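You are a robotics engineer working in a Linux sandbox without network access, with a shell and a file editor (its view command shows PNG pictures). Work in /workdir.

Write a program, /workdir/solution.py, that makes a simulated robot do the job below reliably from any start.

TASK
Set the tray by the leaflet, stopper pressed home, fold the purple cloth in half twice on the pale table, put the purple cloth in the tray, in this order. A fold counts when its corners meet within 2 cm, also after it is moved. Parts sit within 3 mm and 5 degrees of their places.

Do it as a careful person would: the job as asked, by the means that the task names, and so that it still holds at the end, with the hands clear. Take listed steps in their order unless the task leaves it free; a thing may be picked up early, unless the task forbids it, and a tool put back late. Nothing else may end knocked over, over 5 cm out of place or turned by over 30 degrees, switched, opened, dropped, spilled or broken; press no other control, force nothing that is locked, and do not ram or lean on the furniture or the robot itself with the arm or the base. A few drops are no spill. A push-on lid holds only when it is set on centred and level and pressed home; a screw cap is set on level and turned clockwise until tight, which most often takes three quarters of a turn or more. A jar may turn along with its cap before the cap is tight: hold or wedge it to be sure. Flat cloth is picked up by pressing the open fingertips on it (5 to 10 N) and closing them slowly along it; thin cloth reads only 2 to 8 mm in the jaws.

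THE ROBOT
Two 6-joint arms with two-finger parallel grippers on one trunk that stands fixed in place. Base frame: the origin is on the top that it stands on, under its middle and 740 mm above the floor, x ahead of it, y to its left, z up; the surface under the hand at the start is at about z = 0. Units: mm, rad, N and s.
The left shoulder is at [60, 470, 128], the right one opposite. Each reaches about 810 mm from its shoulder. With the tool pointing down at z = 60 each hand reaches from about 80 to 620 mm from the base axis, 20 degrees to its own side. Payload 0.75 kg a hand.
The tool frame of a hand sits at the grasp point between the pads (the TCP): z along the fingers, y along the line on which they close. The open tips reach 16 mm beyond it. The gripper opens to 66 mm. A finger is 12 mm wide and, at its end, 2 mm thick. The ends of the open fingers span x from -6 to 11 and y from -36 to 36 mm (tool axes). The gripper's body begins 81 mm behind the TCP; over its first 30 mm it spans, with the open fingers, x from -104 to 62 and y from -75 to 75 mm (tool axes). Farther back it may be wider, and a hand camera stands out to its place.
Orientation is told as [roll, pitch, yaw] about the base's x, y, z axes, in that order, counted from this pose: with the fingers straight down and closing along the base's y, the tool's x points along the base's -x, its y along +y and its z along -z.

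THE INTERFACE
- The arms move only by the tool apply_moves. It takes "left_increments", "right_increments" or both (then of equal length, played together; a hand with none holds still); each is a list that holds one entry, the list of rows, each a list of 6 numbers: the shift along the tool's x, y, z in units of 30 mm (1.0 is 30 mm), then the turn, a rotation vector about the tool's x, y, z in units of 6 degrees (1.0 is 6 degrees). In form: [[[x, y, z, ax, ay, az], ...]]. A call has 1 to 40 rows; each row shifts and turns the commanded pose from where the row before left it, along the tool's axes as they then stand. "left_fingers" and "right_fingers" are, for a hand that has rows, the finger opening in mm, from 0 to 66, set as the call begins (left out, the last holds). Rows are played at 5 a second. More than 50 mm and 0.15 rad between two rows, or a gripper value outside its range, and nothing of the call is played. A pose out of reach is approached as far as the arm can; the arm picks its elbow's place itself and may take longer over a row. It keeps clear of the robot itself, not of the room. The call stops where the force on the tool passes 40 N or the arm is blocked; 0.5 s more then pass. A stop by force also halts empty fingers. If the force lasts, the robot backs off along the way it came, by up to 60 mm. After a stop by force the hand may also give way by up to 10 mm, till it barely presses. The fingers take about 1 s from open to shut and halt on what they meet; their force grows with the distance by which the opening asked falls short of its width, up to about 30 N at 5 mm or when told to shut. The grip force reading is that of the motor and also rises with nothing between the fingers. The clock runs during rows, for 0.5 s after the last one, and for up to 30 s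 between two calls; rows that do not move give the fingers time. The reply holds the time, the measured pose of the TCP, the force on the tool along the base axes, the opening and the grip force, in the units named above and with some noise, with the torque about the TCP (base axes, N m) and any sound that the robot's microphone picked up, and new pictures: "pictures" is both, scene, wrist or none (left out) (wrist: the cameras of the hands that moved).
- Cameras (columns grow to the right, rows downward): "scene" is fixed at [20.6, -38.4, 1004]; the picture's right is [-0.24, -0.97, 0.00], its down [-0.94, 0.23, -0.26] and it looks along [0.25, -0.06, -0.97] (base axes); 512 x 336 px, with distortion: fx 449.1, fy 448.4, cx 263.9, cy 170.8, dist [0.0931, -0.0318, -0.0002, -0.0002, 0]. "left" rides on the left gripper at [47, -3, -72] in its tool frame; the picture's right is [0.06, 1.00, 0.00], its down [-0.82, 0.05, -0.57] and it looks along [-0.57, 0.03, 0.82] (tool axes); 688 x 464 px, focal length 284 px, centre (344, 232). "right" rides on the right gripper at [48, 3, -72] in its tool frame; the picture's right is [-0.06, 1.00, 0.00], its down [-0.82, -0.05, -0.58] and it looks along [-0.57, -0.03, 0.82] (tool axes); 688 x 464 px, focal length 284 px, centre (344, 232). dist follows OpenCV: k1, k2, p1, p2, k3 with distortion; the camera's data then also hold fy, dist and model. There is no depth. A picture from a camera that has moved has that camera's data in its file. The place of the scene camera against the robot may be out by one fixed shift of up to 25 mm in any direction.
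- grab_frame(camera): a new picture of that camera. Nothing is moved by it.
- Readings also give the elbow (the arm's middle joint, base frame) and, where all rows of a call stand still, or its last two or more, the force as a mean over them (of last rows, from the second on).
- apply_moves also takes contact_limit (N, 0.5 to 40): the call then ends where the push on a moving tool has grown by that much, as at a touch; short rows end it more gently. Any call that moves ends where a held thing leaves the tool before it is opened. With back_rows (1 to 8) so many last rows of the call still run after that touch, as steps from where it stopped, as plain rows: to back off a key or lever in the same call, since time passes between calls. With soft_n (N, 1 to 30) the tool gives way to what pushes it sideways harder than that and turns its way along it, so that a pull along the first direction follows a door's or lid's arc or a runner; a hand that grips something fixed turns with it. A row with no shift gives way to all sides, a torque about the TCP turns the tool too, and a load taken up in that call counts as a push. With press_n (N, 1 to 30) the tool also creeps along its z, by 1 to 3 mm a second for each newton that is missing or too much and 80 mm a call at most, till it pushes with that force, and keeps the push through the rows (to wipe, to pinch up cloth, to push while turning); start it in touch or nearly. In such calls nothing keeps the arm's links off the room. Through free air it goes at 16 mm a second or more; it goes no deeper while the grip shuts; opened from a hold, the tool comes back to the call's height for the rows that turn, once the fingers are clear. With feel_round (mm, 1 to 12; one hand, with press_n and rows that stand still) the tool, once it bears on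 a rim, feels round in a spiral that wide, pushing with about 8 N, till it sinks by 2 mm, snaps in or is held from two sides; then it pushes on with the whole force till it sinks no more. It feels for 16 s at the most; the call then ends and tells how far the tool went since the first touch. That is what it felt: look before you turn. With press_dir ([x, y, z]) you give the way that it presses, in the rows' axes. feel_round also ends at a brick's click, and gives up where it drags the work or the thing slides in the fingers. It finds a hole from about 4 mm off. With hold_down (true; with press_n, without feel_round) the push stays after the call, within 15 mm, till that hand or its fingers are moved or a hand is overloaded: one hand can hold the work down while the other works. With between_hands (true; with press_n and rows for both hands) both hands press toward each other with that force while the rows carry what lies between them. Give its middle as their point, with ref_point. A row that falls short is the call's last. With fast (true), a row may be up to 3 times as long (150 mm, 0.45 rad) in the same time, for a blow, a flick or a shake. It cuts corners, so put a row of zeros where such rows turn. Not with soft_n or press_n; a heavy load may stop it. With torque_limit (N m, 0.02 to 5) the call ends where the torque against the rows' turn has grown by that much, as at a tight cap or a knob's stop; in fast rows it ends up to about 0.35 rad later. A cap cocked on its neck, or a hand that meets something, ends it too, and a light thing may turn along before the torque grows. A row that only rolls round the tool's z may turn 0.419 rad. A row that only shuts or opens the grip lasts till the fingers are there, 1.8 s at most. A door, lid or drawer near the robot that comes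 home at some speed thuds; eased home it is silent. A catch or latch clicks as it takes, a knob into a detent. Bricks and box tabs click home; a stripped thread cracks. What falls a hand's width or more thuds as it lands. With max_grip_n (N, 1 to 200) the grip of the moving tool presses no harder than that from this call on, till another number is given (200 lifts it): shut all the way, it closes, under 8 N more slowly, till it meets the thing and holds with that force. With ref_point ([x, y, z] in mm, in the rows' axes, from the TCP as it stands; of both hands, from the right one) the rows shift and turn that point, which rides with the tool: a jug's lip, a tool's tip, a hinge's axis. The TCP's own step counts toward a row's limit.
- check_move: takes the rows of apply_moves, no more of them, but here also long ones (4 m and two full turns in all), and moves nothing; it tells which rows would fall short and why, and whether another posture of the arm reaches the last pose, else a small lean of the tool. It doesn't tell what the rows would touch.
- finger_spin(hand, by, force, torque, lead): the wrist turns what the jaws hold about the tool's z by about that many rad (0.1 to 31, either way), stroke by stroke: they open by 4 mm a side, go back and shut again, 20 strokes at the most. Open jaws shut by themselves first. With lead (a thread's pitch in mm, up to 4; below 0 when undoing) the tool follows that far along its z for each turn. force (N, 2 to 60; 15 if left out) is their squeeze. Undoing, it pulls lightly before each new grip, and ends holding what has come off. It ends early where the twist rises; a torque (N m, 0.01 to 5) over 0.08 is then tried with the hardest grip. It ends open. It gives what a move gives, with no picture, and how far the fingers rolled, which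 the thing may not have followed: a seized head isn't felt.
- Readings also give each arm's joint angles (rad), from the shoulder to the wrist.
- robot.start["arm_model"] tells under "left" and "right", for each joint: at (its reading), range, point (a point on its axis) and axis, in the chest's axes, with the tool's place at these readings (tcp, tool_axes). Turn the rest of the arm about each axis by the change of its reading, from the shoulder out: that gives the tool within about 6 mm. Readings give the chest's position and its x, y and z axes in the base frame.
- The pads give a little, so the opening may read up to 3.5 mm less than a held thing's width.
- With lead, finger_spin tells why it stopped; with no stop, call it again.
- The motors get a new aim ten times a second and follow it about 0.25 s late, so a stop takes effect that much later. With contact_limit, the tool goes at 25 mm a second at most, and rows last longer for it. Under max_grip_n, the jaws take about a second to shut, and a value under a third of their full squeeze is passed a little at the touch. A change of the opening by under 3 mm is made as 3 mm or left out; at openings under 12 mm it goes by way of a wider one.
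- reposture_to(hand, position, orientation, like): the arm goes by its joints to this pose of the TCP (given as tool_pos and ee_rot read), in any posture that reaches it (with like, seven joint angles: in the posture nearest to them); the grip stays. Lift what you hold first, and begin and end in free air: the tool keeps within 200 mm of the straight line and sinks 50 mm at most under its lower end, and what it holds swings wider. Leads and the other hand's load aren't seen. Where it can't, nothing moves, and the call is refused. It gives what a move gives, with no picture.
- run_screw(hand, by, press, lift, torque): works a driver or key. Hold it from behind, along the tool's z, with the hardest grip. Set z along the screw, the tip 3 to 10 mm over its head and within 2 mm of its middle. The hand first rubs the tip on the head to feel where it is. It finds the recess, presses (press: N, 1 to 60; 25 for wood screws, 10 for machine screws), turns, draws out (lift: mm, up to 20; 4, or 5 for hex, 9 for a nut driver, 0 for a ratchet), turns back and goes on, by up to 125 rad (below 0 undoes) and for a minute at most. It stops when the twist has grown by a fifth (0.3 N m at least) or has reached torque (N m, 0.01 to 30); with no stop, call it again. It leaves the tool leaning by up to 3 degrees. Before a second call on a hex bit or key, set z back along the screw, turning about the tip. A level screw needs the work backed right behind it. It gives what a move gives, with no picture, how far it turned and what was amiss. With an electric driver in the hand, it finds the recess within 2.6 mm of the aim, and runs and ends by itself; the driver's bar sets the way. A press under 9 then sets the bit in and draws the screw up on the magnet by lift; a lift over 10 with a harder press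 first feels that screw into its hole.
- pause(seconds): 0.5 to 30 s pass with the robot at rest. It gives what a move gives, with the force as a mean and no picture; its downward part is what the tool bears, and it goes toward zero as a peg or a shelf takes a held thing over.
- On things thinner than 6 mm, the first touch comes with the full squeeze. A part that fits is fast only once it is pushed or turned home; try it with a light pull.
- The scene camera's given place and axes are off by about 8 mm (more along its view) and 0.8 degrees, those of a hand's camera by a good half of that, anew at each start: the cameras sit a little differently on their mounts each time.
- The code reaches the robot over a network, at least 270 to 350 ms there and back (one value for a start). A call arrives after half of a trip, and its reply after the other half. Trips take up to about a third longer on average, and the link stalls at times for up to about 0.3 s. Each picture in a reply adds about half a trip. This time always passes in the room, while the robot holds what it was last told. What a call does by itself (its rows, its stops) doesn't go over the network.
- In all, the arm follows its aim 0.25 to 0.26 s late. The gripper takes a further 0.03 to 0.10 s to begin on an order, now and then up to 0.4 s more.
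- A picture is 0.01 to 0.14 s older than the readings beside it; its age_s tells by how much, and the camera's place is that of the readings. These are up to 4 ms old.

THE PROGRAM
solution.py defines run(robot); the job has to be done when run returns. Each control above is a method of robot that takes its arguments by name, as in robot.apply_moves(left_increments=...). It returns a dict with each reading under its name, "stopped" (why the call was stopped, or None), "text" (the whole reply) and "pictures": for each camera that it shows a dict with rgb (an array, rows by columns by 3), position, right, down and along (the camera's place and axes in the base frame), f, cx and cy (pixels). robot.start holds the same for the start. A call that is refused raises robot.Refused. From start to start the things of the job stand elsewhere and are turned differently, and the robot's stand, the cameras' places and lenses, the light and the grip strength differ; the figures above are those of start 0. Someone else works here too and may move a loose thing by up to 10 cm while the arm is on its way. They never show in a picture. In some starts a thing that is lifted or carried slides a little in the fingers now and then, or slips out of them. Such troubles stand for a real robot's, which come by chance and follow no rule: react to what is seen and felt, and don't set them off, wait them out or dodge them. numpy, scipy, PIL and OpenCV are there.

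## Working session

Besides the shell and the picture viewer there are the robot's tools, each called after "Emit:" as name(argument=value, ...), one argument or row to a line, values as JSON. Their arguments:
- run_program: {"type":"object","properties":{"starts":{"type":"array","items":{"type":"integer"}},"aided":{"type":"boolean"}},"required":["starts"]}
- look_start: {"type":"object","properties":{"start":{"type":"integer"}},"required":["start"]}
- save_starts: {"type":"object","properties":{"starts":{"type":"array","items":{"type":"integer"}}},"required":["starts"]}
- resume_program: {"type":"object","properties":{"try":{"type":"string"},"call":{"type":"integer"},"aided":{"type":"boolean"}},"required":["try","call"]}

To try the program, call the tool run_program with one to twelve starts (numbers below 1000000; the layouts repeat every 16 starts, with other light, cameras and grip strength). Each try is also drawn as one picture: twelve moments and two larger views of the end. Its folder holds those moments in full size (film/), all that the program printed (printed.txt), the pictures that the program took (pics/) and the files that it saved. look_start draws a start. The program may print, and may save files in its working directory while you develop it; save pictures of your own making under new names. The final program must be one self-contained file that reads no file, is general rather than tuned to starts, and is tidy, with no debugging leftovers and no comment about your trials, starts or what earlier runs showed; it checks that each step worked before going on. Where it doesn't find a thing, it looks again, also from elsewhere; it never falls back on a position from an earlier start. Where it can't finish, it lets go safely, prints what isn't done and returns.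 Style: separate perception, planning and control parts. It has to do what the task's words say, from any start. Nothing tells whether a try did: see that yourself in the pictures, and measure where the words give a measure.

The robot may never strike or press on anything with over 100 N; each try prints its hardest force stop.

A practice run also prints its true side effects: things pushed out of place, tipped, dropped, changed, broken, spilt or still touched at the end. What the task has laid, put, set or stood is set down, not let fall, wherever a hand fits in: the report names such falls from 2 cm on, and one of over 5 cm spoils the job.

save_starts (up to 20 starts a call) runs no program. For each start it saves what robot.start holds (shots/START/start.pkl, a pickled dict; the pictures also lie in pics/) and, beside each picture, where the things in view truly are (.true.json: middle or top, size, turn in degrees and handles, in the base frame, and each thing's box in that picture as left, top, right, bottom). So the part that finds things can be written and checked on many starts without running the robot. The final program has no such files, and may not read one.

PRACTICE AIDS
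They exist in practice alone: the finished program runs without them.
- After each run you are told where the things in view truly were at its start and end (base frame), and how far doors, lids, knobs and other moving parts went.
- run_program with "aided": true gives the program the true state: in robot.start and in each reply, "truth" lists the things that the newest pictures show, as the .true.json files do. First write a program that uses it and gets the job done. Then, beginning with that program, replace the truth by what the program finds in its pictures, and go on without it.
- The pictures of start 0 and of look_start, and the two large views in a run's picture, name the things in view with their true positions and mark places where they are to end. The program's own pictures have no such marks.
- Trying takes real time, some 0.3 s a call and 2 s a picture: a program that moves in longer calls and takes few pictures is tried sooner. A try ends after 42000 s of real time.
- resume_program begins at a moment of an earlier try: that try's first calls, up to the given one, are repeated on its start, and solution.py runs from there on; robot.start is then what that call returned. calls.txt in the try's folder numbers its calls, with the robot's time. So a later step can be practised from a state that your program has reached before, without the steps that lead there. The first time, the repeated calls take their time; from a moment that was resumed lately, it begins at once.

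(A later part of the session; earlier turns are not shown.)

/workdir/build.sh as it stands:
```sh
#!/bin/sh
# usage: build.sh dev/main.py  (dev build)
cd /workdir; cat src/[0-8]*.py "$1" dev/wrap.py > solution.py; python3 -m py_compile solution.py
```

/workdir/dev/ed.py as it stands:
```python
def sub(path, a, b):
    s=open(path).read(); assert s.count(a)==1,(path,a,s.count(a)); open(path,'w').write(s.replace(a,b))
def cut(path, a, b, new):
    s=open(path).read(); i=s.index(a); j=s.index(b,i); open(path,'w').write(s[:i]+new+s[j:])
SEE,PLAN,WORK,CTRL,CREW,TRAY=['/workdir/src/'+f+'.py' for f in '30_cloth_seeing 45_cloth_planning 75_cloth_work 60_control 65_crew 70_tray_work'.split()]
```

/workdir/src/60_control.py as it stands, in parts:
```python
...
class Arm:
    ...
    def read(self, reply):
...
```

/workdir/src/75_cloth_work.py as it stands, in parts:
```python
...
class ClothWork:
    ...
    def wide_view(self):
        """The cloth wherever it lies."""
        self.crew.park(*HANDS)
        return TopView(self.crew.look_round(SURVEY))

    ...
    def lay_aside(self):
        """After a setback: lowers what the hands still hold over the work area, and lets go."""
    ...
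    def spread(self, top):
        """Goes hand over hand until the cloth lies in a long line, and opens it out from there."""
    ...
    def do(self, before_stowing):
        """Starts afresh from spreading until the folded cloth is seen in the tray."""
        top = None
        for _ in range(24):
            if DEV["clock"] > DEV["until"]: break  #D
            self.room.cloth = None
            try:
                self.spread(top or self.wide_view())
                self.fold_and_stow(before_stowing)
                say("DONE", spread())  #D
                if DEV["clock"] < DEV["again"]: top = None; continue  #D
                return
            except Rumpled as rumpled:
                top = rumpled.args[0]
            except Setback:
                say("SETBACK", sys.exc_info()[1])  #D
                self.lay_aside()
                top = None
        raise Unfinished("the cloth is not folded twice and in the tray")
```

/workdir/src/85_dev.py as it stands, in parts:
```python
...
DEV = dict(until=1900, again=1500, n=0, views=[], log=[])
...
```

```bash
cd /workdir && cat src/60_control.py src/65_crew.py src/85_dev.py src/86_common.py src/90_main.py dev/wrap.py
```

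```text
# =============================================================================
# Control: the two arms
# =============================================================================

class Arm:
    """One arm: its calibration, its latest readings and the pose it is commanded to."""

    def __init__(self, name, start):
        self.name = name
        self.chain = Chain(start["arm_model"][name], np.array(start["chest position"]))
        self.offsets = np.zeros(6)
        self.cast = (0.0, 0.0)
        self.read(start)
        picture = start["pictures"][name]
        axes = Rotation.from_matrix(np.c_[picture["right"], picture["down"], picture["along"]])
        self.nominal_mount = self.pose.inverse() @ Pose(np.array(picture["position"], float),
                                                        axes.as_matrix())
        self.mount = self.nominal_mount
        self.drag = np.zeros(6)
        self.command = self.command_for(self.q, self.drag)
        self.goal = self.pose
        self.shut = False

    def read(self, reply):
        axes = Rotation.from_euler("xyz", reply[self.name + "_ee_rot"]).as_matrix() @ TOOL_DOWN
        q = self.chain.inverse(Pose(np.array(reply[self.name + "_tool_pos"], float), axes))
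        told = np.array(reply[self.name + "_joint angles"])[Chain.JOINTS]
        self.q = q if q is not None and np.abs(q - told).max() < 0.02 else told
        self.opening = reply[self.name + "_opening"]
        self.grip = reply[self.name + "_finger_force"]
        self.force = np.array(reply.get(self.name + "_mean force",
                                        reply[self.name + "_wrist_force"]))

    @property
    def pose(self):
        return self.chain.forward(self.q + self.offsets)

    @property
    def tips(self):
        return self.pose.apply(TIPS)

    def joints_for(self, pose):
        q = self.chain.inverse(pose)
        return None if q is None else q - self.offsets

    def margin(self, pose):
        """How far a pose is from the arm's limits, and from reaching out of the mapped space, in rad."""
        q = self.joints_for(pose)
        if q is None:
            return -1.0
        elbow = self.chain.links(q)[2][2] - self.chain.shoulder
        outside = elbow[1] * np.sign(self.chain.shoulder[1])
        widest = np.abs(pose.apply(HAND_BODY)[:, 1]).max() - abs(self.chain.shoulder[1])
        return min(self.chain.margin(q), min(70 - outside, elbow[0] + 170, 190 - widest) / 300)

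    def bearing(self, point):
        """The heading from the shoulder to a point."""
        return heading(np.asarray(point)[:2] - self.chain.shoulder[:2])

    def lag(self, q):
        """How far the joints trail their command: by the arm's weight, and by friction."""
        _, axes, points = self.chain.links(q)
        outward = np.cross(axes[1], UP)
        upper, fore = (points[2] - points[1]) @ outward, (points[4] - points[2]) @ outward
        load = (2.2 * upper + 1.3 * fore) / 1000
        return (np.array([0, -22 * load, -0.02 * fore, 0, 0, 0]) / 1000,
                np.array([2.3, 8.7 + 11 * abs(load), 7.5, 2.5, 3.3, 3.5]) / 1000)

    def command_for(self, q, drag):
        sag, friction = self.lag(q)
        return q + sag + drag * friction

    def commands_for(self, poses):
        """Joint commands along a path, each leading by the friction that it has to overcome."""
        commands, drag, last = [], self.drag.copy(), self.q.copy()
        for pose in poses:
            q = self.joints_for(pose)
            if q is None or self.chain.margin(q) < 0.0 or self.margin(pose) < -0.05:
                raise Setback(f"the {self.name} hand cannot reach {np.round(pose.p)}")
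            moves = np.abs(q - last) > 0.0007
            drag[moves], last[moves] = np.sign(q - last)[moves], q[moves]
            commands.append(self.command_for(q, drag))
        return commands

    def rows_for(self, commands):
        rows, last = [], self.chain.forward(self.command)
        for command in commands:
            pose = self.chain.forward(command)
            step = last.inverse() @ pose
            rows.append([*map(float, step.p / 30), *map(float, turn_vector(step.R) / np.radians(6))])
            last = pose
        return rows

    def rebase(self, before, played):
        """After a free move, works out from the readings where in its dead band each joint is."""
        if played:
            change = played[-1] - played[max(len(played) - 3, 0)] if len(played) > 2 else 0 * before
            moved = self.q - before
            sag, friction = self.lag(self.q)
            lag = (played[-1] - self.q - sag) / friction
            sliding = (np.abs(moved) > np.where(lag * moved > 0, 0.0015, 0.004)) & (change * moved >= 0)
            self.drag = np.where(sliding, np.sign(moved), np.clip(lag, -1, 1))
        else:
            self.drag = np.zeros(6)
        self.command = self.command_for(self.q, self.drag)

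    def view(self, picture):
        centre = np.array([picture["cx"], picture["cy"]]) - 0.5
        return View(self.name, picture["rgb"], picture["f"], centre, self.pose @ self.mount,
                    self.pose, self.q, self.opening, self.cast)

    def corrected(self, view):
        """An earlier view with its poses and colours by the present calibration."""
        tool = self.chain.forward(view.q + self.offsets)
        return replace(view, tool=tool, camera=tool @ self.mount, cast=self.cast)


class Rig:
    """Moves the arms along paths of true tool poses and takes their pictures."""

    MAX_ROWS = 40

    def __init__(self, robot):
        self.robot = robot
        self.arms = {hand: Arm(hand, robot.start) for hand in HANDS}
        self.reply = robot.start
        self.sounds = []

    def _sample(self, paths, step):
        """Cuts the hands' paths into rows that are played together."""
        poses = {hand: [] for hand in paths}
        last = {hand: self.arms[hand].pose for hand in paths}
        for k in range(max(map(len, paths.values()))):
            goals = {hand: path[min(k, len(path) - 1)] for hand, path in paths.items()}
            count = int(np.ceil(max(
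                max(dist(last[hand].p, goal.p) / step,
                    between(self.arms[hand], last[hand], goal, 1)[1] / 0.125, 0.1)
                for hand, goal in goals.items())))
            for hand, goal in goals.items():
                poses[hand] += [between(self.arms[hand], last[hand], goal, (i + 1) / count)[0]
                                for i in range(count)]
            last = goals
        return poses

    def _keep_apart(self, poses):
        """Refuses rows that would bring the hands together."""
        count = len(next(iter(poses.values())))
        tracks = [[arm.pose] + poses.get(hand, [arm.pose] * count) for hand, arm in self.arms.items()]
        gaps = [cdist(left.apply(HAND_BODY), right.apply(HAND_BODY)).min() for left, right in zip(*tracks)]
        if min(gaps) < min(12, gaps[0] - 4):
            raise Setback("the hands would meet")

    def _within_row_limits(self, commands):
        """Splits the rows that the allowance for friction has made too long."""
        result = {hand: [self.arms[hand].command] for hand in commands}
        for row in zip(*commands.values()):
            parts = 1
            for hand, command in zip(commands, row):
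                chain = self.arms[hand].chain
                step = chain.forward(result[hand][-1]).inverse() @ chain.forward(command)
                size = max(np.linalg.norm(step.p) / 48, np.linalg.norm(turn_vector(step.R)) / 0.145)
                parts = max(parts, int(np.ceil(size)))
            for hand, command in zip(commands, row):
                result[hand] += list(np.linspace(result[hand][-1], command, parts + 1)[1:])
        return {hand: list_[1:] for hand, list_ in result.items()}

    def _send(self, rows, fingers=None, **options):
        for hand in rows:
            options[hand + "_increments"] = [rows[hand]]
            if fingers and hand in fingers:
                options[hand + "_fingers"] = float(fingers[hand])
                self.arms[hand].shut = fingers[hand] == 0
        self.reply = self.robot.apply_moves(**options)
        for arm in self.arms.values():
            arm.read(self.reply)
        self.sounds += [line for line in self.reply["text"].splitlines() if "heard" in line]
        return self.reply["stopped"] or ("out of reach" if "out of reach" in self.reply["text"]
                                         else None)

    def _back_up(self, starts, poses):
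        """Goes back some rows along paths on which an arm has been blocked."""
        ways = {}
        for hand, path in poses.items():
            here, path = self.arms[hand].pose.apply(HAND_BODY), [starts[hand]] + path
            row = np.argmin([np.abs(pose.apply(HAND_BODY) - here).max() for pose in path])
            ways[hand] = path[row::-1][:12]
        self.move(ways, touching=True, parting=True)

    def move(self, paths, step=35.0, rest=1, touching=False, fingers=None, parting=False, **options):
        """Plays a path (a pose or a list of poses) per hand.

        A move that is meant to touch returns why it stopped, if it did; any other must not stop.
        """
        paths = {hand: path if isinstance(path, list) else [path] for hand, path in paths.items()}
        starts, poses = {hand: self.arms[hand].pose for hand in paths}, self._sample(paths, step)
        if not parting:
            self._keep_apart(poses)
        commands = {hand: self.arms[hand].commands_for(poses[hand]) for hand in poses}
        commands = {hand: list_ + list_[-1:] * rest
                    for hand, list_ in self._within_row_limits(commands).items()}
        for first in range(0, len(next(iter(commands.values()))), self.MAX_ROWS):
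            part = {hand: list_[first:first + self.MAX_ROWS] for hand, list_ in commands.items()}
            before = {hand: self.arms[hand].q for hand in part}
            stop = self._send({hand: self.arms[hand].rows_for(part[hand]) for hand in part},
                              fingers, **options)
            for hand in part:
                arm = self.arms[hand]
                arm.goal, arm.command = paths[hand][-1], part[hand][-1]
                if stop or not touching:
                    arm.rebase(before[hand], None if stop else part[hand][:len(part[hand]) - rest])
            if stop and not touching:
                if "blocked" in stop:
                    self._back_up(starts, poses)
                raise Setback(f"a move was cut short: {stop}")
            if stop:
                return stop
        return None

    def settle(self, goals, tolerance=0.8, tries=4):
        """Nudges the hands until they are where they should be."""
        for _ in range(tries):
            off = {hand: goal for hand, goal in goals.items()
                   if dist(self.arms[hand].pose.p, goal.p) > tolerance}
            if not off:
                return
            self.move(off)

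    def fingers(self, openings, rows=3, **options):
        return self._send({hand: [[0.0] * 6] * rows for hand in openings}, openings, **options)

    def press(self, hand, force, rows=15):
        """Pushes along the fingers with a force, for a few seconds."""
        self._send({hand: [[0.0] * 6] * rows}, press_n=force)
        self.arms[hand].rebase(None, None)

    def picture(self, hand):
        """The view that came with the last reply."""
        return self.arms[hand].view(self.reply["pictures"][hand])

    def look(self, hand):
        return self.arms[hand].view(self.robot.grab_frame(camera=hand)["pictures"][hand])


# =============================================================================
# Control: looking round and travelling
# =============================================================================

# Survey poses of the left hand: x, y, z, yaw, lean and its heading. The right hand mirrors them.
SURVEY = [(340, 170, 190, -0.3, 0.45, -0.4), (240, 150, 250, -0.7, 0.25, -0.7),
          (170, 190, 240, 0.1, 0.0, 0.0), (300, 265, 240, -0.3, 0.3, -0.2),
          (290, 350, 230, -1.5, 0.0, 0.0), (400, 330, 190, -1.0, 0.3, -1.4),
          (340, 290, 240, 0.5, 0.15, -2.2), (330, 370, 220, 1.4, 0.0, 0.0),
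          (320, 170, 160, 0.4, 0.45, -0.1)]
SECOND_SURVEY = [(330, 160, 175, -0.9, 0.4, -0.2), (280, 180, 200, 0.5, 0.35, -0.2),
                 (210, 150, 220, -1.3, 0.15, -1.0), (290, 230, 220, -0.9, 0.3, -0.6),
                 (380, 340, 200, -0.2, 0.1, -0.8), (360, 240, 180, -0.6, 0.4, -0.5)]


class Crew:
    """Both arms together with what they know of the room."""

    def __init__(self, robot):
        self.rig = Rig(robot)
        self.arms = self.rig.arms
        self.room = None

    def look_round(self, poses):
        views = []
        for x, y, z, yaw, lean, toward in poses:
            self.rig.move({hand: Pose(np.array([x, side * y - 30.0, z]),
                                      hand_axes(side * yaw, lean, side * toward))
                           for hand, side in SIDE.items()},
                          fingers=dict.fromkeys(HANDS, FULL_OPEN), pictures="wrist")
            views += [self.rig.picture(hand) for hand in HANDS]
            [keep(v, "survey") for v in views[-2:]]  #D
        return views

    def calibrate(self):
        """Finds the true poses of hands and cameras, and the leaflet. Returns the views taken."""
        views = []
        for poses in (SURVEY, SECOND_SURVEY):
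            views += self.look_round(poses)
            fit = Calibration(views, {hand: arm.chain for hand, arm in self.arms.items()},
                              {hand: arm.nominal_mount for hand, arm in self.arms.items()})
            good = fit.solve()
            leaflet = None if fit.points is None else Leaflet.through(fit.points)
            say("cal", good, leaflet, len(fit.points), fit.doubt[:, 3:5].max(0) * 1000)  #D
            if good and leaflet:
                break
        if not leaflet:
            raise Unfinished("the leaflet cannot be seen")
        for hand, arm in self.arms.items():
            arm.offsets, arm.mount = fit.result(hand)
            arm.cast = colour_cast([view for view in views if view.hand == hand])
        save_cal(self.rig, "cal.pkl")  #D
        self.room = Room(leaflet)
        return [self.arms[view.hand].corrected(view) for view in views]

    def map_room(self, views):
        """Notes the tray, the board and the two heaps of cloth."""
        room = self.room
        room.tray, rings = find_tray(views)
        room.parts.update(rings)
        room.board = find_board(views)
        room.shirt = Heap(views, [shirt_pixels(view) for view in views], (40, 640, 180, 760), 125, 9)
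        self.map_cloth(views)

    def map_cloth(self, views):
        self.room.cloth = Heap(views, [cloth_pixels(view)[0] for view in views], TABLE_AREA, 80, 2)

    def survey(self, thorough=False):
        """Looks at the whole table again."""
        self.park(*HANDS)
        views = self.look_round(SURVEY + SECOND_SURVEY * thorough)
        self.map_room(views)
        return views

    def travel(self, hand, goal, held=None, opening=None, but=(), **options):
        """Takes a hand to a pose by a clear route."""
        arm = self.arms[hand]
        points = hand_points(max(arm.opening, opening or 0))
        if held:
            points, but = np.concatenate([points, held.surface()]), [held.shape, *but]
        self.rig.move({hand: route(self.room, arm, goal, points, but)}, step=35 if held else 45,
                      fingers=None if opening is None else {hand: opening}, **options)

    def step_aside(self, hand):
        """Slides a hand that stands close to the other one toward its own side."""
        arm = self.arms[hand]
        if cdist(*(each.pose.apply(HAND_BODY) for each in self.arms.values())).min() < 50:
            goal = raised(arm, arm.pose.shifted((0, SIDE[hand] * 70, 0)), 90)
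            if arm.margin(goal) > 0.02 and self.room.clearance(goal.apply(hand_points(arm.opening))).min() > 10:
                self.rig.move({hand: goal}, step=20, parting=True)

    def park(self, *hands):
        """Takes hands out of the way, each to its own side."""
        for hand in hands:
            self.step_aside(hand)
            goal = Pose(np.array([310.0, SIDE[hand] * 430, 215]), hand_axes(-0.3 * SIDE[hand]))
            if dist(self.arms[hand].pose.p, goal.p) > 20:
                self.travel(hand, goal)

    def look(self, hand, pose, **options):
        self.travel(hand, pose, pictures="wrist", rest=2, **options)
        keep(self.rig.picture(hand), "look")  #D
        return self.rig.picture(hand)

    def inspect(self, hand, pose, **options):
        """Pictures of the spot at a pose's finger tips: from both sides, then from behind it."""
        arm, points = self.arms[hand], hand_points(FULL_OPEN)
        stands = [Pose(pose.apply((-20, aside, -75)), pose.R) for aside in (45, -45)]
        stands = [stand for stand in stands if arm.margin(stand) > 0.05
                  and self.room.clearance(stand.apply(points)).min() > 8]
        return [self.look(hand, stand, **options) for stand in stands + [backed_off(pose, 60)]]

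    def press_down(self, hand, pose, lag, deepest=9.0):
        """Lowers a hand to a pose and on until it trails by `lag`. Returns its height over the pose."""
        arm, depth = self.arms[hand], lag + 0.5
        while True:
            stop = self.rig.move({hand: pose.shifted(-depth * UP)}, step=4, touching=True)
            height = arm.pose.p[2] - pose.p[2]
            if stop or height + depth > lag or depth >= deepest:
                return height
            depth = min(lag + 1.5 - height, deepest)

    def put_everything_down(self):
        """Lowers whatever the hands hold until it bears, lets go and draws back."""
        holding = [hand for hand, arm in self.arms.items() if arm.shut and arm.opening > 0.6]
        for hand in holding:
            arm = self.arms[hand]
            while arm.tips[2] > 6:
                goal = raised(arm, arm.pose.shifted(-min(arm.tips[2] - 3, 12) * UP), 0)
                if arm.margin(goal) < 0.02 or self.rig.move({hand: goal}, step=6, touching=True):
                    break
                if arm.pose.p[2] - goal.p[2] > 4:
                    break
            self.rig.fingers({hand: min(arm.opening + 25, FULL_OPEN)})
        for hand, arm in self.arms.items():
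            if arm.tips[2] < 100:
                self.rig.move({hand: raised(arm, backed_off(arm.pose, 25), 110)}, step=15)


import pickle, os, time, sys
DEV = dict(until=1900, again=1500, n=0, views=[], log=[])
def keep(view, tag=""):
    DEV["n"] += 1
    name = f"d{DEV['n']:03d}_{tag}_{view.hand}"
    cv2.imwrite(name + ".png", view.rgb[:, :, ::-1])
    d = {k: getattr(view, k) for k in ("hand", "f", "centre", "q", "opening", "cast")}; d["camera"] = (view.camera.p, view.camera.R); d["tool"] = (view.tool.p, view.tool.R)
    d["name"] = name; d["truth"] = DEV.get("truth"); d["clock"] = DEV.get("clock")
    DEV["views"].append(d)
    pickle.dump(DEV["views"], open("views.pkl", "wb"))
    return view
class Spy:
    def __init__(s, robot): s.r = robot; s.start = robot.start; s.Refused = robot.Refused; s.note(robot.start); s.n = 0
    def note(s, r):
        if r.get("truth"): DEV["truth"] = {**(DEV.get("truth") or {}), **{t["name"]: t for t in r["truth"]}}
        if "clock" in r: DEV["clock"] = r["clock"]
    def __getattr__(s, k):
        f = getattr(s.r, k)
        def g(*a, **kw):
            r = f(*a, **kw); s.note(r); DEV["log"].append((k, kw, {a_: b for a_, b in r.items() if a_ not in ("pictures", "text")})); s.n += 1; DEV["calls"] = s.n
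            if r.get("stopped") or "out of reach" in r["text"]: say("  [stop]", r.get("stopped"), [l for l in r["text"].split("\n") if "out of reach" in l])
            for l in r["text"].split("\n"):
                if "sound" in l or "heard" in l: say("  [snd]", l)
            return r
        return g
np.set_printoptions(precision=1, suppress=True, linewidth=200)
def fmt(x):
    if isinstance(x, (tuple, list)): return "(" + " ".join(map(fmt, x)) + ")"
    if isinstance(x, (float, np.floating)): return f"{x:.3g}"
    if isinstance(x, np.ndarray): return "[" + " ".join(f"{v:.1f}" if abs(v) < 30 else f"{v:.0f}" for v in x.ravel()) + "]"
    return str(x)
def say(*a):
    open("log.txt", "a").write(f"{DEV.get('calls')} t={DEV.get('clock') or 0:.0f} " + " ".join(map(fmt, a)) + "\n")
    if DEV.get("echo"): print(" ".join(map(fmt, a)))


def dump(): pickle.dump(DEV["log"], open("log.pkl", "wb"))
def save_cal(rig, name): pickle.dump({h: (a.offsets, a.mount.p, a.mount.R, a.nominal_mount.p, a.nominal_mount.R) for h, a in rig.arms.items()}, open(name, "wb"))
def load_cal(rig, name):
    for h, (o, p, R, p0, R0) in pickle.load(open(name, "rb")).items(): rig.arms[h].offsets, rig.arms[h].mount = o, Pose(p, R)
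def scene(rig, tag=""):
    DEV["n"] += 1
    cv2.imwrite(f"d{DEV['n']:03d}_{tag}_scene.png", rig.robot.grab_frame(camera="scene")["pictures"]["scene"]["rgb"][:, :, ::-1])
def corners(): return np.array(DEV["truth"]["purple cloth"]["own_corners"])
def spread():
    t = (DEV.get("truth") or {}).get("purple cloth")
    if not t: return ""
    c = corners(); d = sorted(dist(c[i], c[j]) for i in range(4) for j in range(i))
    return "TRUE pairs %.0f %.0f max %.0f" % (d[0], d[1], d[-1])
def cl():
    t = (DEV.get("truth") or {}).get("purple cloth")
    return t and "cloth " + " ".join("(%d %d %d)" % tuple(c) for c in t['own_corners']) + f" open {t['lies_open']} top {t['top_z']:.0f}"


def resumed(robot, cal):
    real = robot.start
    robot.start = pickle.load(open("/workdir/shots/0/start.pkl", "rb"))
    rig = Rig(robot); load_cal(rig, f"/workdir/runs/{cal}/cal.pkl")
    rig.reply = real if "left_tool_pos" in real else robot.pause(seconds=0.5)
    for a in rig.arms.values(): a.read(rig.reply); a.rebase(None, None); a.goal = a.pose
    return rig
NAMES = {"flask": "teal flask", "stopper": "cork stopper", "bowl": "dipping bowl"}
def show(p):
    if p is None: return "None"
    t = (DEV.get("truth") or {}).get(NAMES.get(p.shape.name))
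    return f"{p.shape.name} {fmt(p.centre)} tilt {np.degrees(p.tilt):.0f} sup {p.support:.2f}" + (f" | err {fmt(p.centre - t['centre'])} {t['tilt']}" if t else "")
def room_state(crew):
    r = crew.room
    return dict(leaflet=(r.leaflet.foot, r.leaflet.slant), tray=(r.tray.size, r.tray.centre, r.tray.yaw), board=(r.board.size, r.board.centre, r.board.yaw), shirt=r.shirt.tree.data, parts={s.name: (p.centre, p.axis, p.support) for s, p in r.parts.items()})
def resumed_crew(robot, run):
    crew = Crew.__new__(Crew); crew.rig = resumed(robot, run); crew.arms = crew.rig.arms; d = pickle.load(open(f"/workdir/runs/{run}/room.pkl", "rb"))
    shirt = Heap.__new__(Heap); shirt.tree = cKDTree(d["shirt"])
    crew.room = Room(Leaflet(*d["leaflet"]), Slab(*d["tray"]), Slab(*d["board"]), shirt, None, {s: Part(s, *d["parts"][s.name]) for s in [*SEATS, *RINGS]})
    return crew
def show_top(top, tag="top", marks=(), box=(40, 560, -420, 330)):
    im = top.rgb[:, :, ::-1].copy()
    for p in (top.outline - top.CORNER).astype(int): im[p[0], p[1]] = (0, 255, 255)
    x0, x1, y0, y1 = box; y0 = max(y0, -520)
    im = np.ascontiguousarray(im[x0:x1, int(y0 - top.CORNER[1]):int(y1 - top.CORNER[1])][::-1, ::-1])
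    px = lambda c: (int(y1 - 1 - c[1]), int(x1 - 1 - c[0]))
    if DEV.get("truth") and "purple cloth" in DEV["truth"]:
        for k, c in enumerate(corners()):
            cv2.circle(im, px(c), 2, (0, 255, 0), -1); cv2.putText(im, f"{k}", px(c + [3, -3, 0]), 0, .45, (0, 255, 0), 1)
    for m in marks: cv2.drawMarker(im, px(m), (0, 0, 255), cv2.MARKER_TILTED_CROSS, 8)
    for x in range(100, 600, 100): cv2.putText(im, str(x), (0, x1 - x + 4), 0, .35, (0, 255, 255), 1)
    for y in range(-400, 400, 100): cv2.putText(im, str(y), (y1 - y - 12, 10), 0, .35, (0, 255, 255), 1)
    DEV["n"] += 1; cv2.imwrite(f"d{DEV['n']:03d}_{tag}.png", im)

# =============================================================================
# The job
# =============================================================================

def do_job(crew, left_to_do):
    views = crew.calibrate()
    crew.map_room(views)
    tray, cloth = TrayWork(crew, views), ClothWork(crew)

    def check_tray():
        if not tray.confirm():
            tray.look_again()
            tray.set_tray(cloth.move_off)
            crew.room.cloth = None

    tray.set_tray(cloth.move_off)
    check_tray()
    left_to_do.pop(0)
    say("TRAY SET", cloth.centre); pickle.dump(room_state(crew), open("room.pkl", "wb"))  #D
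    cloth.do(check_tray)
    check_tray()
    left_to_do.pop(0)


def run(robot):
    robot = Spy(robot)  #D
    crew = Crew(robot)
    left_to_do = ["setting the tray", "folding the cloth and putting it in the tray"]
    try:
        do_job(crew, left_to_do)
    except (Unfinished, robot.Refused) as problem:
        print(f"Not done: {' and '.join(left_to_do)} ({problem}).")
    try:
        crew.put_everything_down()
        if crew.room and crew.room.shirt:
            crew.park(*HANDS)
    except (Unfinished, robot.Refused) as problem:
        print(f"The hands could not be parked ({problem}).")
    say("END", left_to_do, spread(), cl())  #D
_run = run
def run(robot):
    import traceback
    try: _run(robot)
    except Exception as e:
        open("trace.txt", "w").write(traceback.format_exc()); print("EXC", repr(e), [f.name + ":" + str(f.lineno) for f in traceback.extract_tb(e.__traceback__)][2:])
```

```bash
cd /workdir && cat src/70_tray_work.py
```

```text
# =============================================================================
# Control: setting the tray
# =============================================================================

SURE = 0.42         # support from which a fit is believed
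LOOSE = 11.0        # a part that has slid this far in the fingers is set down and taken anew


class TrayWork:
    """Puts flask, stopper and bowl in their places, as the leaflet shows them."""

    def __init__(self, crew, views):
        self.crew, self.rig, self.arms, self.room = crew, crew.rig, crew.arms, crew.room
        self.placed = set()         # the parts that a close look has shown in their seats
        self.misses = []            # the places where a close look did not show the part
        self.handled = {}           # where a hand has last had each part
        self.stopper_tight = False
        self.cloth_moves = 0
        self.note_parts(views)

    # ---- finding -------------------------------------------------------------

    def note_part(self, views, shape):
        """Records where the views show a part; if they do not show it, it is forgotten."""
        ghosts = [place for place in self.misses if self.missed(place) > 1]
        part = find_part(views, shape, self.room, ghosts, self.handled.get(shape))
        if SEATS[shape] in RINGS or SEATS[shape] in self.placed:
            at_home = refit_upright(nearest_views(views, self.home(shape).centre), self.home(shape), 6)
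            if at_home.support > max(SURE, part.support - 0.12 if part else 0):
                part = at_home
        self.room.parts.pop(shape, None)
        if part and part.support > 0.2:
            self.room.parts[shape] = part
        say("found", show(part))  #D

    def note_parts(self, views):
        for shape in SEATS:
            if shape in self.placed:
                self.room.parts[shape] = self.home(shape)
            else:
                self.note_part(views, shape)

    def look_again(self):
        """Surveys the table, and from more places if that does not show every part well."""
        for thorough in (False, True):
            self.note_parts(self.crew.survey(thorough))
            if all(shape in self.placed or shape in self.room.parts and self.room.parts[shape].support > 0.5
                   for shape in SEATS):
                return

    def missed(self, place):
        return sum(dist(place, miss) < 25 for miss in self.misses)

    def home(self, shape):
        seat = self.room.parts[SEATS[shape]]
        foot = seat.top - 10 * UP if shape is STOPPER else seat.foot
        return Part(shape, foot + shape.height / 2 * UP)

    def is_seated(self, part):
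        """Whether a part is seen upright in its seat."""
        if part.support < SURE or SEATS[part.shape] not in self.room.parts:
            return False
        off = part.centre - self.home(part.shape).centre
        aside, above, tilt = (5.0, 9.0, 0.25) if part.shape is STOPPER else (8.0, 6.0, 0.08)
        return np.hypot(*off[:2]) < aside and off[2] < above and part.tilt < tilt

    def note_close(self, part):
        """Records a part as a close look shows it."""
        self.room.parts[part.shape] = part
        self.placed.discard(part.shape)
        if self.is_seated(part):
            self.placed.add(part.shape)

    # ---- taking and putting --------------------------------------------------

    def holds(self, hand, grasp):
        return abs(self.arms[hand].opening + 1.5 - grasp.width) < 4.5

    def keep_holding(self, hand, grasp):
        if not self.holds(hand, grasp):
            raise Setback("a part has slipped out of the fingers")

    def take(self, hand, part, grasp):
        """Grips and lifts a part. Returns it in tool axes, or None after noting where it is now."""
        arm, shape = self.arms[hand], part.shape
        self.crew.park(OTHER[hand])
        views = self.crew.inspect(hand, grasp.pose, opening=FULL_OPEN)
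        seen = refit(views, part)
        if seen.support < 0.62:
            other = fit_any_way(views, shape, part.centre[:2], self.room.level(part.centre[:2]))
            seen = other if other.support > seen.support + 0.04 else seen
        say("seen", hand, show(seen), "last", refit(views[-1:], seen, 2).support)  #D
        if min(seen.support, refit(views[-1:], seen, 2).support) < SURE:
            self.misses.append(part.centre)
            self.look_again()
            return None
        self.note_close(seen)
        if angle_between(seen.axis, part.axis) > 0.2 or shape in self.placed:
            return None
        pose = holding_pose(part.moved(grasp.pose.inverse()), seen, grasp.pose.R)
        near = backed_off(pose, min(shape.height / 2 + 18, 45))
        self.rig.move({hand: near}, fingers={hand: grasp.opening}, rest=2)
        self.rig.settle({hand: near}, 1.0, 3)
        self.rig.move({hand: pose}, step=8)
        if dist(arm.pose.p, pose.p) < 6:
            self.rig.settle({hand: pose}, 1.2, 2)
        if dist(arm.pose.p, pose.p) < 4:
            held = seen.moved(arm.pose.inverse())
            self.rig.fingers({hand: min(grasp.width + 4, grasp.opening)}, rows=1)
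            self.rig.fingers({hand: 0})
            say("gripped", arm.pose.p - pose.p, arm.opening, arm.grip)  #D
            if self.holds(hand, grasp):
                self.rig.move({hand: arm.pose.shifted(25 * UP)}, step=10, pictures="wrist")
            if self.holds(hand, grasp):
                lifted = self.see_held(hand, Part(shape, held.centre * (1, 0, 1), unit(held.axis * (1, 0, 1))))
                if dist(lifted.centre, held.centre) < LOOSE:
                    return lifted
                self.crew.press_down(hand, holding_pose(lifted, seen, arm.pose.R), 1.8)
        say("take failed", arm.pose.p - pose.p, arm.opening)  #D
        self.let_go(hand, grasp)
        self.check(hand, shape)
        return None

    def see_held(self, hand, held):
        """How a part sits in the fingers by now, from the picture of the last move."""
        seen = held_part(self.rig.picture(hand), held)
        keep(self.rig.picture(hand), "held"); say("held", seen.centre - held.centre, np.degrees(seen.axis - held.axis), seen.support)  #D
        return seen if seen.support > 0.3 else held

    def let_go(self, hand, grasp):
        arm = self.arms[hand]
        self.rig.fingers({hand: min(arm.opening + 8, grasp.opening)}, rows=2)
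        self.rig.fingers({hand: grasp.opening}, rows=1)
        self.rig.move({hand: backed_off(arm.pose, 55)}, step=15)

    def past_rim(self, hand, pose, heights):
        """Lowers a held part to some heights over its seat; where it meets the rim, tries a little aside.

        Returns the pose in the seat that it was on the way to when it got through, or None.
        """
        arm = self.arms[hand]
        for shift in [(0, 0), *2.0 * along(pose.yaw + np.radians([0, 180, 60, 240, 120, 300]))]:
            aim = pose.shifted(at(shift, 0))
            self.rig.move({hand: aim.shifted(14 * UP)}, step=4)
            self.rig.settle({hand: aim.shifted(14 * UP)}, 0.6)
            for height in heights:
                if self.rig.move({hand: aim.shifted(height * UP)}, step=4, touching=True):
                    return None
                say("rim", height, arm.pose.p - aim.p, arm.force[2])  #D
                if arm.pose.p[2] - aim.p[2] > height + 1.7:
                    break
            else:
                return aim
        return None

    def lower(self, hand, held, grasp, target, exactly):
        """Sets a held part down from just above a target until it bears.

        Returns the part in tool axes and how far short of the target it has stopped.
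        """
        arm = self.arms[hand]
        for _ in range(3):
            self.keep_holding(hand, grasp)
            self.rig.move({hand: holding_pose(held, target, arm.pose.R).shifted(15 * UP)},
                          step=15, pictures="wrist")
            self.keep_holding(hand, grasp)
            before, held = held, self.see_held(hand, held)
            if dist(before.foot, held.foot) < 3:
                break
        pose = holding_pose(held, target, arm.pose.R)
        if exactly:
            pose = self.past_rim(hand, pose, (6,) if held.shape is STOPPER else (6, 3))
            if pose is None:
                return held, np.inf
        else:
            self.rig.move({hand: pose.shifted(6 * UP)}, step=4)
        height = self.crew.press_down(hand, pose, 1.8)
        say("lowered", arm.pose.p - pose.p, arm.force, arm.opening)  #D
        pressed = held_part(self.rig.look(hand), held)
        say("pressedlook", pressed.foot - held.foot, pressed.support)  #D
        if held.shape is not STOPPER and pressed.support > SURE and dist(pressed.foot, held.foot) > 6:
            return pressed, dist(pressed.moved(arm.pose).foot, target.foot)
        return held, height

    def put_home(self, hand, held, grasp):
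        """Tries to set a held part into its seat. Returns the part in tool axes, and the outcome."""
        arm, shape, kind, first = self.arms[hand], held.shape, SEATS[held.shape], held
        for _ in range(3):
            pose = placement(self.room, arm, held, self.home(shape), grasp.opening)[0]
            if pose is None or angle_between(pose.R[:, 2], -UP) > 0.7 or dist(held.centre, first.centre) > LOOSE:
                break
            seat = refit_upright(self.crew.inspect(hand, pose, held=held), self.room.parts[kind], 14)
            say("seat", show(seat), seat.centre - self.room.parts[kind].centre)  #D
            self.keep_holding(hand, grasp)
            if seat.support < 0.56:
                self.placed.discard(kind)
                break
            self.room.parts[kind] = seat
            try:
                held, height = self.lower(hand, held, grasp, self.home(shape), True)
            except Setback:
                self.keep_holding(hand, grasp)
                height = np.inf
            if height < (7 if shape is STOPPER else 4) or self.snapped():
                return held, True
            self.rig.move({hand: arm.pose.shifted(15 * UP)}, step=8)
        return held, False

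    def put_down(self, hand, held, grasp, targets):
        """Sets a held part on the table at the first target that the arm can reach."""
        arm = self.arms[hand]
        for target in targets:
            pose = placement(self.room, arm, held, target, grasp.opening)[0]
            if pose:
                self.crew.travel(hand, pose.shifted(25 * UP), held)
                return self.lower(hand, held, grasp, target, False)[0]
        raise Setback(f"there is no room to put the {held.shape.name} down")

    def check(self, hand, shape):
        """Looks at a part from where the hand has drawn back to, and from one side."""
        arm = self.arms[hand]
        self.rig.fingers({hand: FULL_OPEN}, rows=2, pictures="wrist")
        views = [self.rig.picture(hand)]
        keep(views[0], "check")  #D
        stands = [Pose(arm.pose.apply((-20, aside, -15)), arm.pose.R) for aside in (50, -50)]
        views += [self.crew.look(hand, stand) for stand in stands if arm.margin(stand) > 0.05][:2]
        seen = refit(views, self.room.parts[shape])
        say("check", show(seen), seen.centre - self.home(shape).centre)  #D
        self.note_close(seen)
        if seen.support < SURE:
            self.look_again()

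    def snapped(self):
        """Whether the stopper has been heard to snap in since it was last taken."""
        self.stopper_tight |= any("snap" in sound for sound in self.rig.sounds)
        return self.stopper_tight

    # ---- the steps -----------------------------------------------------------

    def move_part(self, part, move):
        hand, grasp, shape = move.hand, move.grasp, part.shape
        homeward = dist(move.target.centre, self.home(shape).centre) < 1
        held = self.take(hand, part, grasp)
        if not held:
            return
        if shape is STOPPER:
            self.rig.sounds, self.stopper_tight = [], False
        held, seated = self.put_home(hand, held, grasp) if homeward else (held, False)
        if not seated:
            spots = relay_spots(self.room, self.arms, shape)
            held = self.put_down(hand, held, grasp, [move.target] * (not homeward)
                                 + [Part.resting(shape, spot, 0) for spot in spots])
        self.room.parts[shape] = held.moved(self.arms[hand].pose)
        self.let_go(hand, grasp)
        if homeward and not seated:
            self.look_again()
        else:
            self.check(hand, shape)

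    def press_stopper(self):
        """Presses the stopper with the shut finger tips, and feels whether it is home."""
        arm, top = self.arms["right"], self.room.parts[STOPPER].top
        pose = tips_at(top, hand_axes(arm.bearing(top)))
        self.crew.travel("right", pose.shifted(25 * UP), opening=8)
        self.rig.settle({"right": pose.shifted(8 * UP)})
        self.crew.press_down("right", pose, 1.5)
        self.rig.press("right", 26)
        proud = arm.tips[2] - self.home(STOPPER).top[2]
        self.stopper_tight = self.snapped() or proud < 3.2
        say("pressed", arm.pose.p - pose.p, arm.force, proud, self.stopper_tight)  #D
        self.rig.move({"right": pose.shifted(55 * UP)}, step=10)
        self.check("right", STOPPER)

    def next_part(self):
        """The first part in the leaflet's order that is not yet in its place, or None."""
        return next((shape for shape in SEATS if shape not in self.placed
                     or shape is STOPPER and not self.snapped()), None)

    def under_cloth(self, part, move):
        """Whether the cloth hides a part, lies on it or is in the way of the fingers."""
        if not part:
            return True
        rim = part.centre[:2] + (part.shape.radius + 10) * along(np.linspace(0, 2 * np.pi, 16))
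        around = np.mean(self.room.cloth.distance(at_level(rim, 3)) < 2)
        return around > 0.4 or around > 0 and (not move or move.grasp.in_cloth or move.merit < -2
                                               or part.support < 0.55 or self.missed(part.centre))

    def advance(self, shape, move_cloth):
        """Does the next thing that a part needs."""
        if shape in self.placed:
            return self.press_stopper()
        part = self.room.parts.get(shape)
        move = part and plan_move(self.room, self.arms, part, self.home(shape))
        say("plan", shape.name, move and (move.hand, move.merit, move.grasp.width, move.grasp.in_cloth, move.grasp.pose.yaw, move.grasp.pose.R[:, 2], move.target.centre, move.target.tilt))  #D
        if self.under_cloth(part, move) and self.cloth_moves < 4:
            self.cloth_moves, self.misses = self.cloth_moves + 1, []
            move_cloth(part)
            self.look_again()
        elif move:
            try:
                self.move_part(part, move)
            finally:
                self.handled[shape] = self.arms[move.hand].tips[:2]
        else:
            self.misses += [part.centre] if part and part.support < 0.5 else []
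            raise Setback(f"the {shape.name} cannot be " + ("taken" if part else "found"))

    def set_tray(self, move_cloth):
        """Works through the leaflet. `move_cloth` takes the cloth off a part."""
        if any(shape not in self.room.parts or self.room.parts[shape].support < 0.3 for shape in SEATS):
            self.look_again()
        upset = False
        for _ in range(30):
            shape = self.next_part()
            if shape is None:
                return
            try:
                if upset:
                    self.crew.put_everything_down()
                    self.look_again()
                upset = False
                self.advance(shape, move_cloth)
            except Setback:
                say("SETBACK", sys.exc_info()[1])  #D
                upset = True
        raise Unfinished(f"the {shape.name} is not in its place")

    def confirm(self):
        """Whether a close look shows all three parts in their seats. Others are struck off."""
        middle = (self.room.parts[SMALL_RING].centre + self.room.parts[LARGE_RING].centre)[:2] / 2
        yaw, arm = self.room.tray.yaw, self.arms["right"]
        stands = [leaning(self.room, arm, at(middle - 75 * along(yaw + swerve), 150), hand_axes(yaw + swerve))
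                  for swerve in (0.6, 0.0, -0.6)]
        views = [self.crew.look("right", stand, opening=FULL_OPEN) for stand in stands]
        for shape in SEATS:
            seen = refit_upright(views, self.home(shape), 8)
            say("confirm", show(seen), seen.centre - self.home(shape).centre)  #D
            if seen.support < SURE:
                self.placed.discard(shape)
        return self.next_part() is None
```

```bash
cd /workdir && cat > /tmp/p1.py <<'EOF'
exec(open('dev/ed.py').read())
sub(WORK, '''        top = None
        for _ in range(24):
            if DEV["clock"] > DEV["until"]: break  #D
            self.room.cloth = None
            try:
                self.spread(top or self.wide_view())''', '''        top = None
        for _ in range(24):
            if DEV["clock"] > DEV["until"]: break  #D
            self.room.cloth = None
            try:
                if not top:
                    self.lay_aside()
                self.spread(top or self.wide_view())''')
sub(WORK, '''                self.lay_aside()
                top = None
        raise Unfinished''', '''                top = None
        raise Unfinished''')
EOF
python3 /tmp/p1.py && ./build.sh src/90_main.py && (python3 dev/dry.py "range(16)" none > /tmp/dry.txt 2>&1; tail -20 /tmp/dry.txt | cut -c1-200); nproc
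```

```text
  ok rows 1016 t 10
== layout 7
  move cloth
  ok rows 1082 t 12
== layout 8
  ok rows 994 t 10
== layout 9
  ok rows 1108 t 11
== layout 10
  ok rows 1100 t 11
== layout 11
  ok rows 1015 t 9
== layout 12
  ok rows 951 t 10
== layout 13
  ok rows 907 t 8
== layout 14
  ok rows 912 t 6
== layout 15
  ok rows 1265 t 38
2
```

```bash
cd /workdir && python3 dev/s2.py 064 | cut -c1-420
```

```text
== 064_start69 [stop stopped in row 16 (left h] !a move was cut short: stopped in row 16 (left ha! !the stopper cannot be taken! !the stopper cannot be taken! !the stopper cannot be taken! !the stopper cannot be taken! !the stopper cannot be taken! !the stopper cannot be taken! !the stopper cannot be taken! !the stopper cannot be taken! !the stopper cannot be taken! !the stopper cannot be taken! !the stopper cannot b
== 064_start81 tray 155 t=384
 165 t=420  R2:285 R2:289 L0:334 P261mhh= LAY0@220 O(250x288 6,2) LAY0@239 O(248x291 10,-0) stroke O(247x292 8,-0) LAY1@272 S1@278(ex 8,-4 sup 0.845 c5 s3.9 T6/11/300) LAY2@301 S2@306(ex 18,2 sup 0.731 c26 s10.1 T6/15/49)
 306 t=839  R3:368 P262shh= LAY0@340 O(245x292 6,-1) LAY0@359 O(247x290 10,1) stroke O(247x290 8,2) LAY1@393 S1@399(ex 6,-1 sup 0.932 c4 s3.1 T2/4/296) LAY2@421 S2@426(ex 13,2 sup 0.77 c18 s8.6 T4/9/35)
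 426 t=1180  L3:215 L3:239 R0:211 R0:222 L3:312 P200mthx L0:382 P177mht L1:351 P280shh= LAY0@563 O(192x286 14,1)
 569 t=1635  L0:350 P258shh= LAY0@606 O(238x287 7,14) stroke O(238x287 8,14) LAY0@639 O(238x288 17,-1) stroke O(239x286 18,1) LAY0@672 O(231x288 2,4) LAY0@691 O(238x286 14,2) stroke O(239x286 14,3)
== 064_start84 tray 127 t=300
 137 t=335  L3:302 R0:255 R0:267 L2:290 P146stt !the left hand cannot pinch at [ 302. -130.]!
 212 t=577  L2:298 R0:317 P259sth= LAY0@259 O(221x272 48,-1)
 265 t=748  L2:339 P235sht L3:326 P229mth= !the left hand cannot pinch at [340. -70.]!
 336 t=977  R1:283 R1:287 [stop stopped in row 4 (left ha] [stop stopped in row 5 (left ha] L3:327 P220mht L2:322 P177mtt L3:314 P218mht L0:342 P241mtt L3:271 P229mhhx L0:286 P233mthx L3:317 P211mhh= L2:327 P244mthx L1:336 P249mht !no two corners of the cloth can be found!
== 064_start87 tray 213 t=479
 223 t=514  R1:227 R1:245 L0:328 P187sthx L3:313 P296shh= LAY0@315 O(240x278 0,10) stroke O(242x282 -0,12) LAY0@349 O(247x289 1,11) stroke O(247x289 1,14) LAY0@383 O(235x292 2,3) LAY0@403 O(249x293 -1,21) stroke O(249x293 1,23)
 424 t=1054  L1:327 P259shh= !the cloth has slipped out of the fingers!
 511 t=1264  R3:276 L0:348 P215stt L3:323 !the right hand cannot pinch at [348. 78.]!
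 590 t=1502  L3:278 L3:282 R1:320 P254mhh= LAY0@655 O(242x290 4,21) stroke O(242x288 5,21) LAY0@688 O(235x293 9,1) LAY0@708 O(234x290 4,24) stroke O(234x290 4,20)
 727 t=1872  L1:317 P268mhh= LAY0@767 O(240x284 12,7) stroke O(240x284 10,7) LAY0@802 O(243x289 3,16) stroke O(244x289 3,16) LAY0@838 O(246x292 12,3) stroke O(246x292 12,3)
== 064_start89 [stop stopped in row 22 (right ] !a move was cut short: stopped in row 22 (right h! [stop stopped in row 22 (right ] !a move was cut short: stopped in row 22 (right h! [stop stopped in row 3 (right h] [stop stopped in row 3 (right h]
== 064_start90 tray 220 t=516
 230 t=552  [stop stopped in row 4 (right h] R2:235 R2:247 L1:366 P234shh= LAY0@292 O(234x286 1,6) LAY0@311 O(234x290 0,12) stroke O(234x290 0,10) LAY0@344 O(235x293 1,1) LAY1@362 S1@368(ex 6,-5 sup 0.849 c5 s3.3 T1/6/299) LAY2@390 S2@395(ex 6,0 sup 0.931 c8 s2.7 T6/11/15) scoop2.1 S2@423(ex 4,6 sup 0.937 c4 s3.1 T4/11/14) !DONE TRUE pairs 4 11 max 14!
 433 t=1135  R0:269 R0:269 L2:297 P251mhh= LAY0@489 O(261x290 3,-1) LAY0@507 O(237x292 4,14) stroke O(237x290 3,12) LAY1@539 S1@545(ex 6,-6 sup 0.706 c7 s4.9 T4/12/297) LAY2@569 S2@574(ex 6,2 sup 0.893 c8 s3.0 T8/12/19) scoop2.1 S2@602(ex 2,6 sup 0.873 c4 s4.0 T7/9/18) !the cloth does not lie well in the tray!
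 612 t=1654  R3:283 R3:291 L0:293 P280shh= LAY0@666 O(252x290 8,13) stroke O(251x288 8,11) LAY0@697 O(232x290 4,1) LAY0@716 O(239x289 6,16) stroke O(239x289 5,15)
== 064_start92 tray 159 t=342
 169 t=377  L3:308 P256shh= LAY0@203 O(234x290 3,1) LAY0@223 O(236x292 2,6) LAY1@244 S1@250(ex 7,-4 sup 0.879 c6 s3.5 T8/9/299) LAY2@274 S2@279(ex 6,0 sup 0.944 c7 s2.4 T7/9/13) scoop2.9 S2@305(ex 1,6 sup 0.967 c2 s2.5 T6/8/13) !DONE TRUE pairs 6 8 max 13!
 315 t=793  R3:387 P256mhh= LAY0@353 O(251x284 2,19) stroke O(251x284 2,7) LAY0@386 O(235x291 0,6) LAY1@405 S1@411(ex 4,-6 sup 0.793 c10 s8.1 T9/17/297)
 411 t=1076  R0:275 R0:275 L2:237 R0:267 R0:278 P207sthx R2:243 R2:300 P177mtt R3:295 P284mhh= LAY0@545 O(248x278 15,7) stroke O(254x277 1,12) LAY0@591 O(234x288 17,3) stroke O(234x288 15,3) LAY0@622 O(229x290 2,14) stroke O(230x290 2,10) LAY0@654 O(228x292 11,6) stroke O(228x290 8,5) LAY0@689 O(231x288 4,12) stroke O(232x288 4,9) LAY1@722 S1@728(ex 8,-4 sup 0.886 c12 s3.6 T9/12/292) LAY2@750 S2@755(ex 16,-2 sup 0.69
== 064_start95 tray 258 t=629
 268 t=664  L3:331 P273shh= LAY0@308 O(234x286 10,-1) stroke O(234x286 11,-0) LAY0@343 O(239x292 2,6) LAY1@362 S1@368(ex 6,-4 sup 0.86 c4 s3.3 T6/6/298) LAY2@394 S2@399(ex 6,4 sup 0.938 c8 s2.8 T5/9/19) scoop0 S2@426(ex 7,4 sup 0.953 c7 s2.5 T7/10/18) scoop0 S2@450(ex 6,4 sup 0.951 c6 s2.4 T7/10/19) scoop0 S2@472(ex 6,4 sup 0.946 c7 s2.8 T7/10/19)
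 472 t=1184  R0:391 P219sht [stop stopped in row 4 (right h] R1:310 P297mhh= LAY0@549
 555 t=1414  L2:301 R0:293 P191sthx R3:231 R3:250 L1:275 P236mht L0:277 P238stt L1:336 P262mthx L2:276 P290mhhx L1:336 P223mth= LAY0@809 O(245x282 36,2) LAY0@830 O(240x310 21,30)
```

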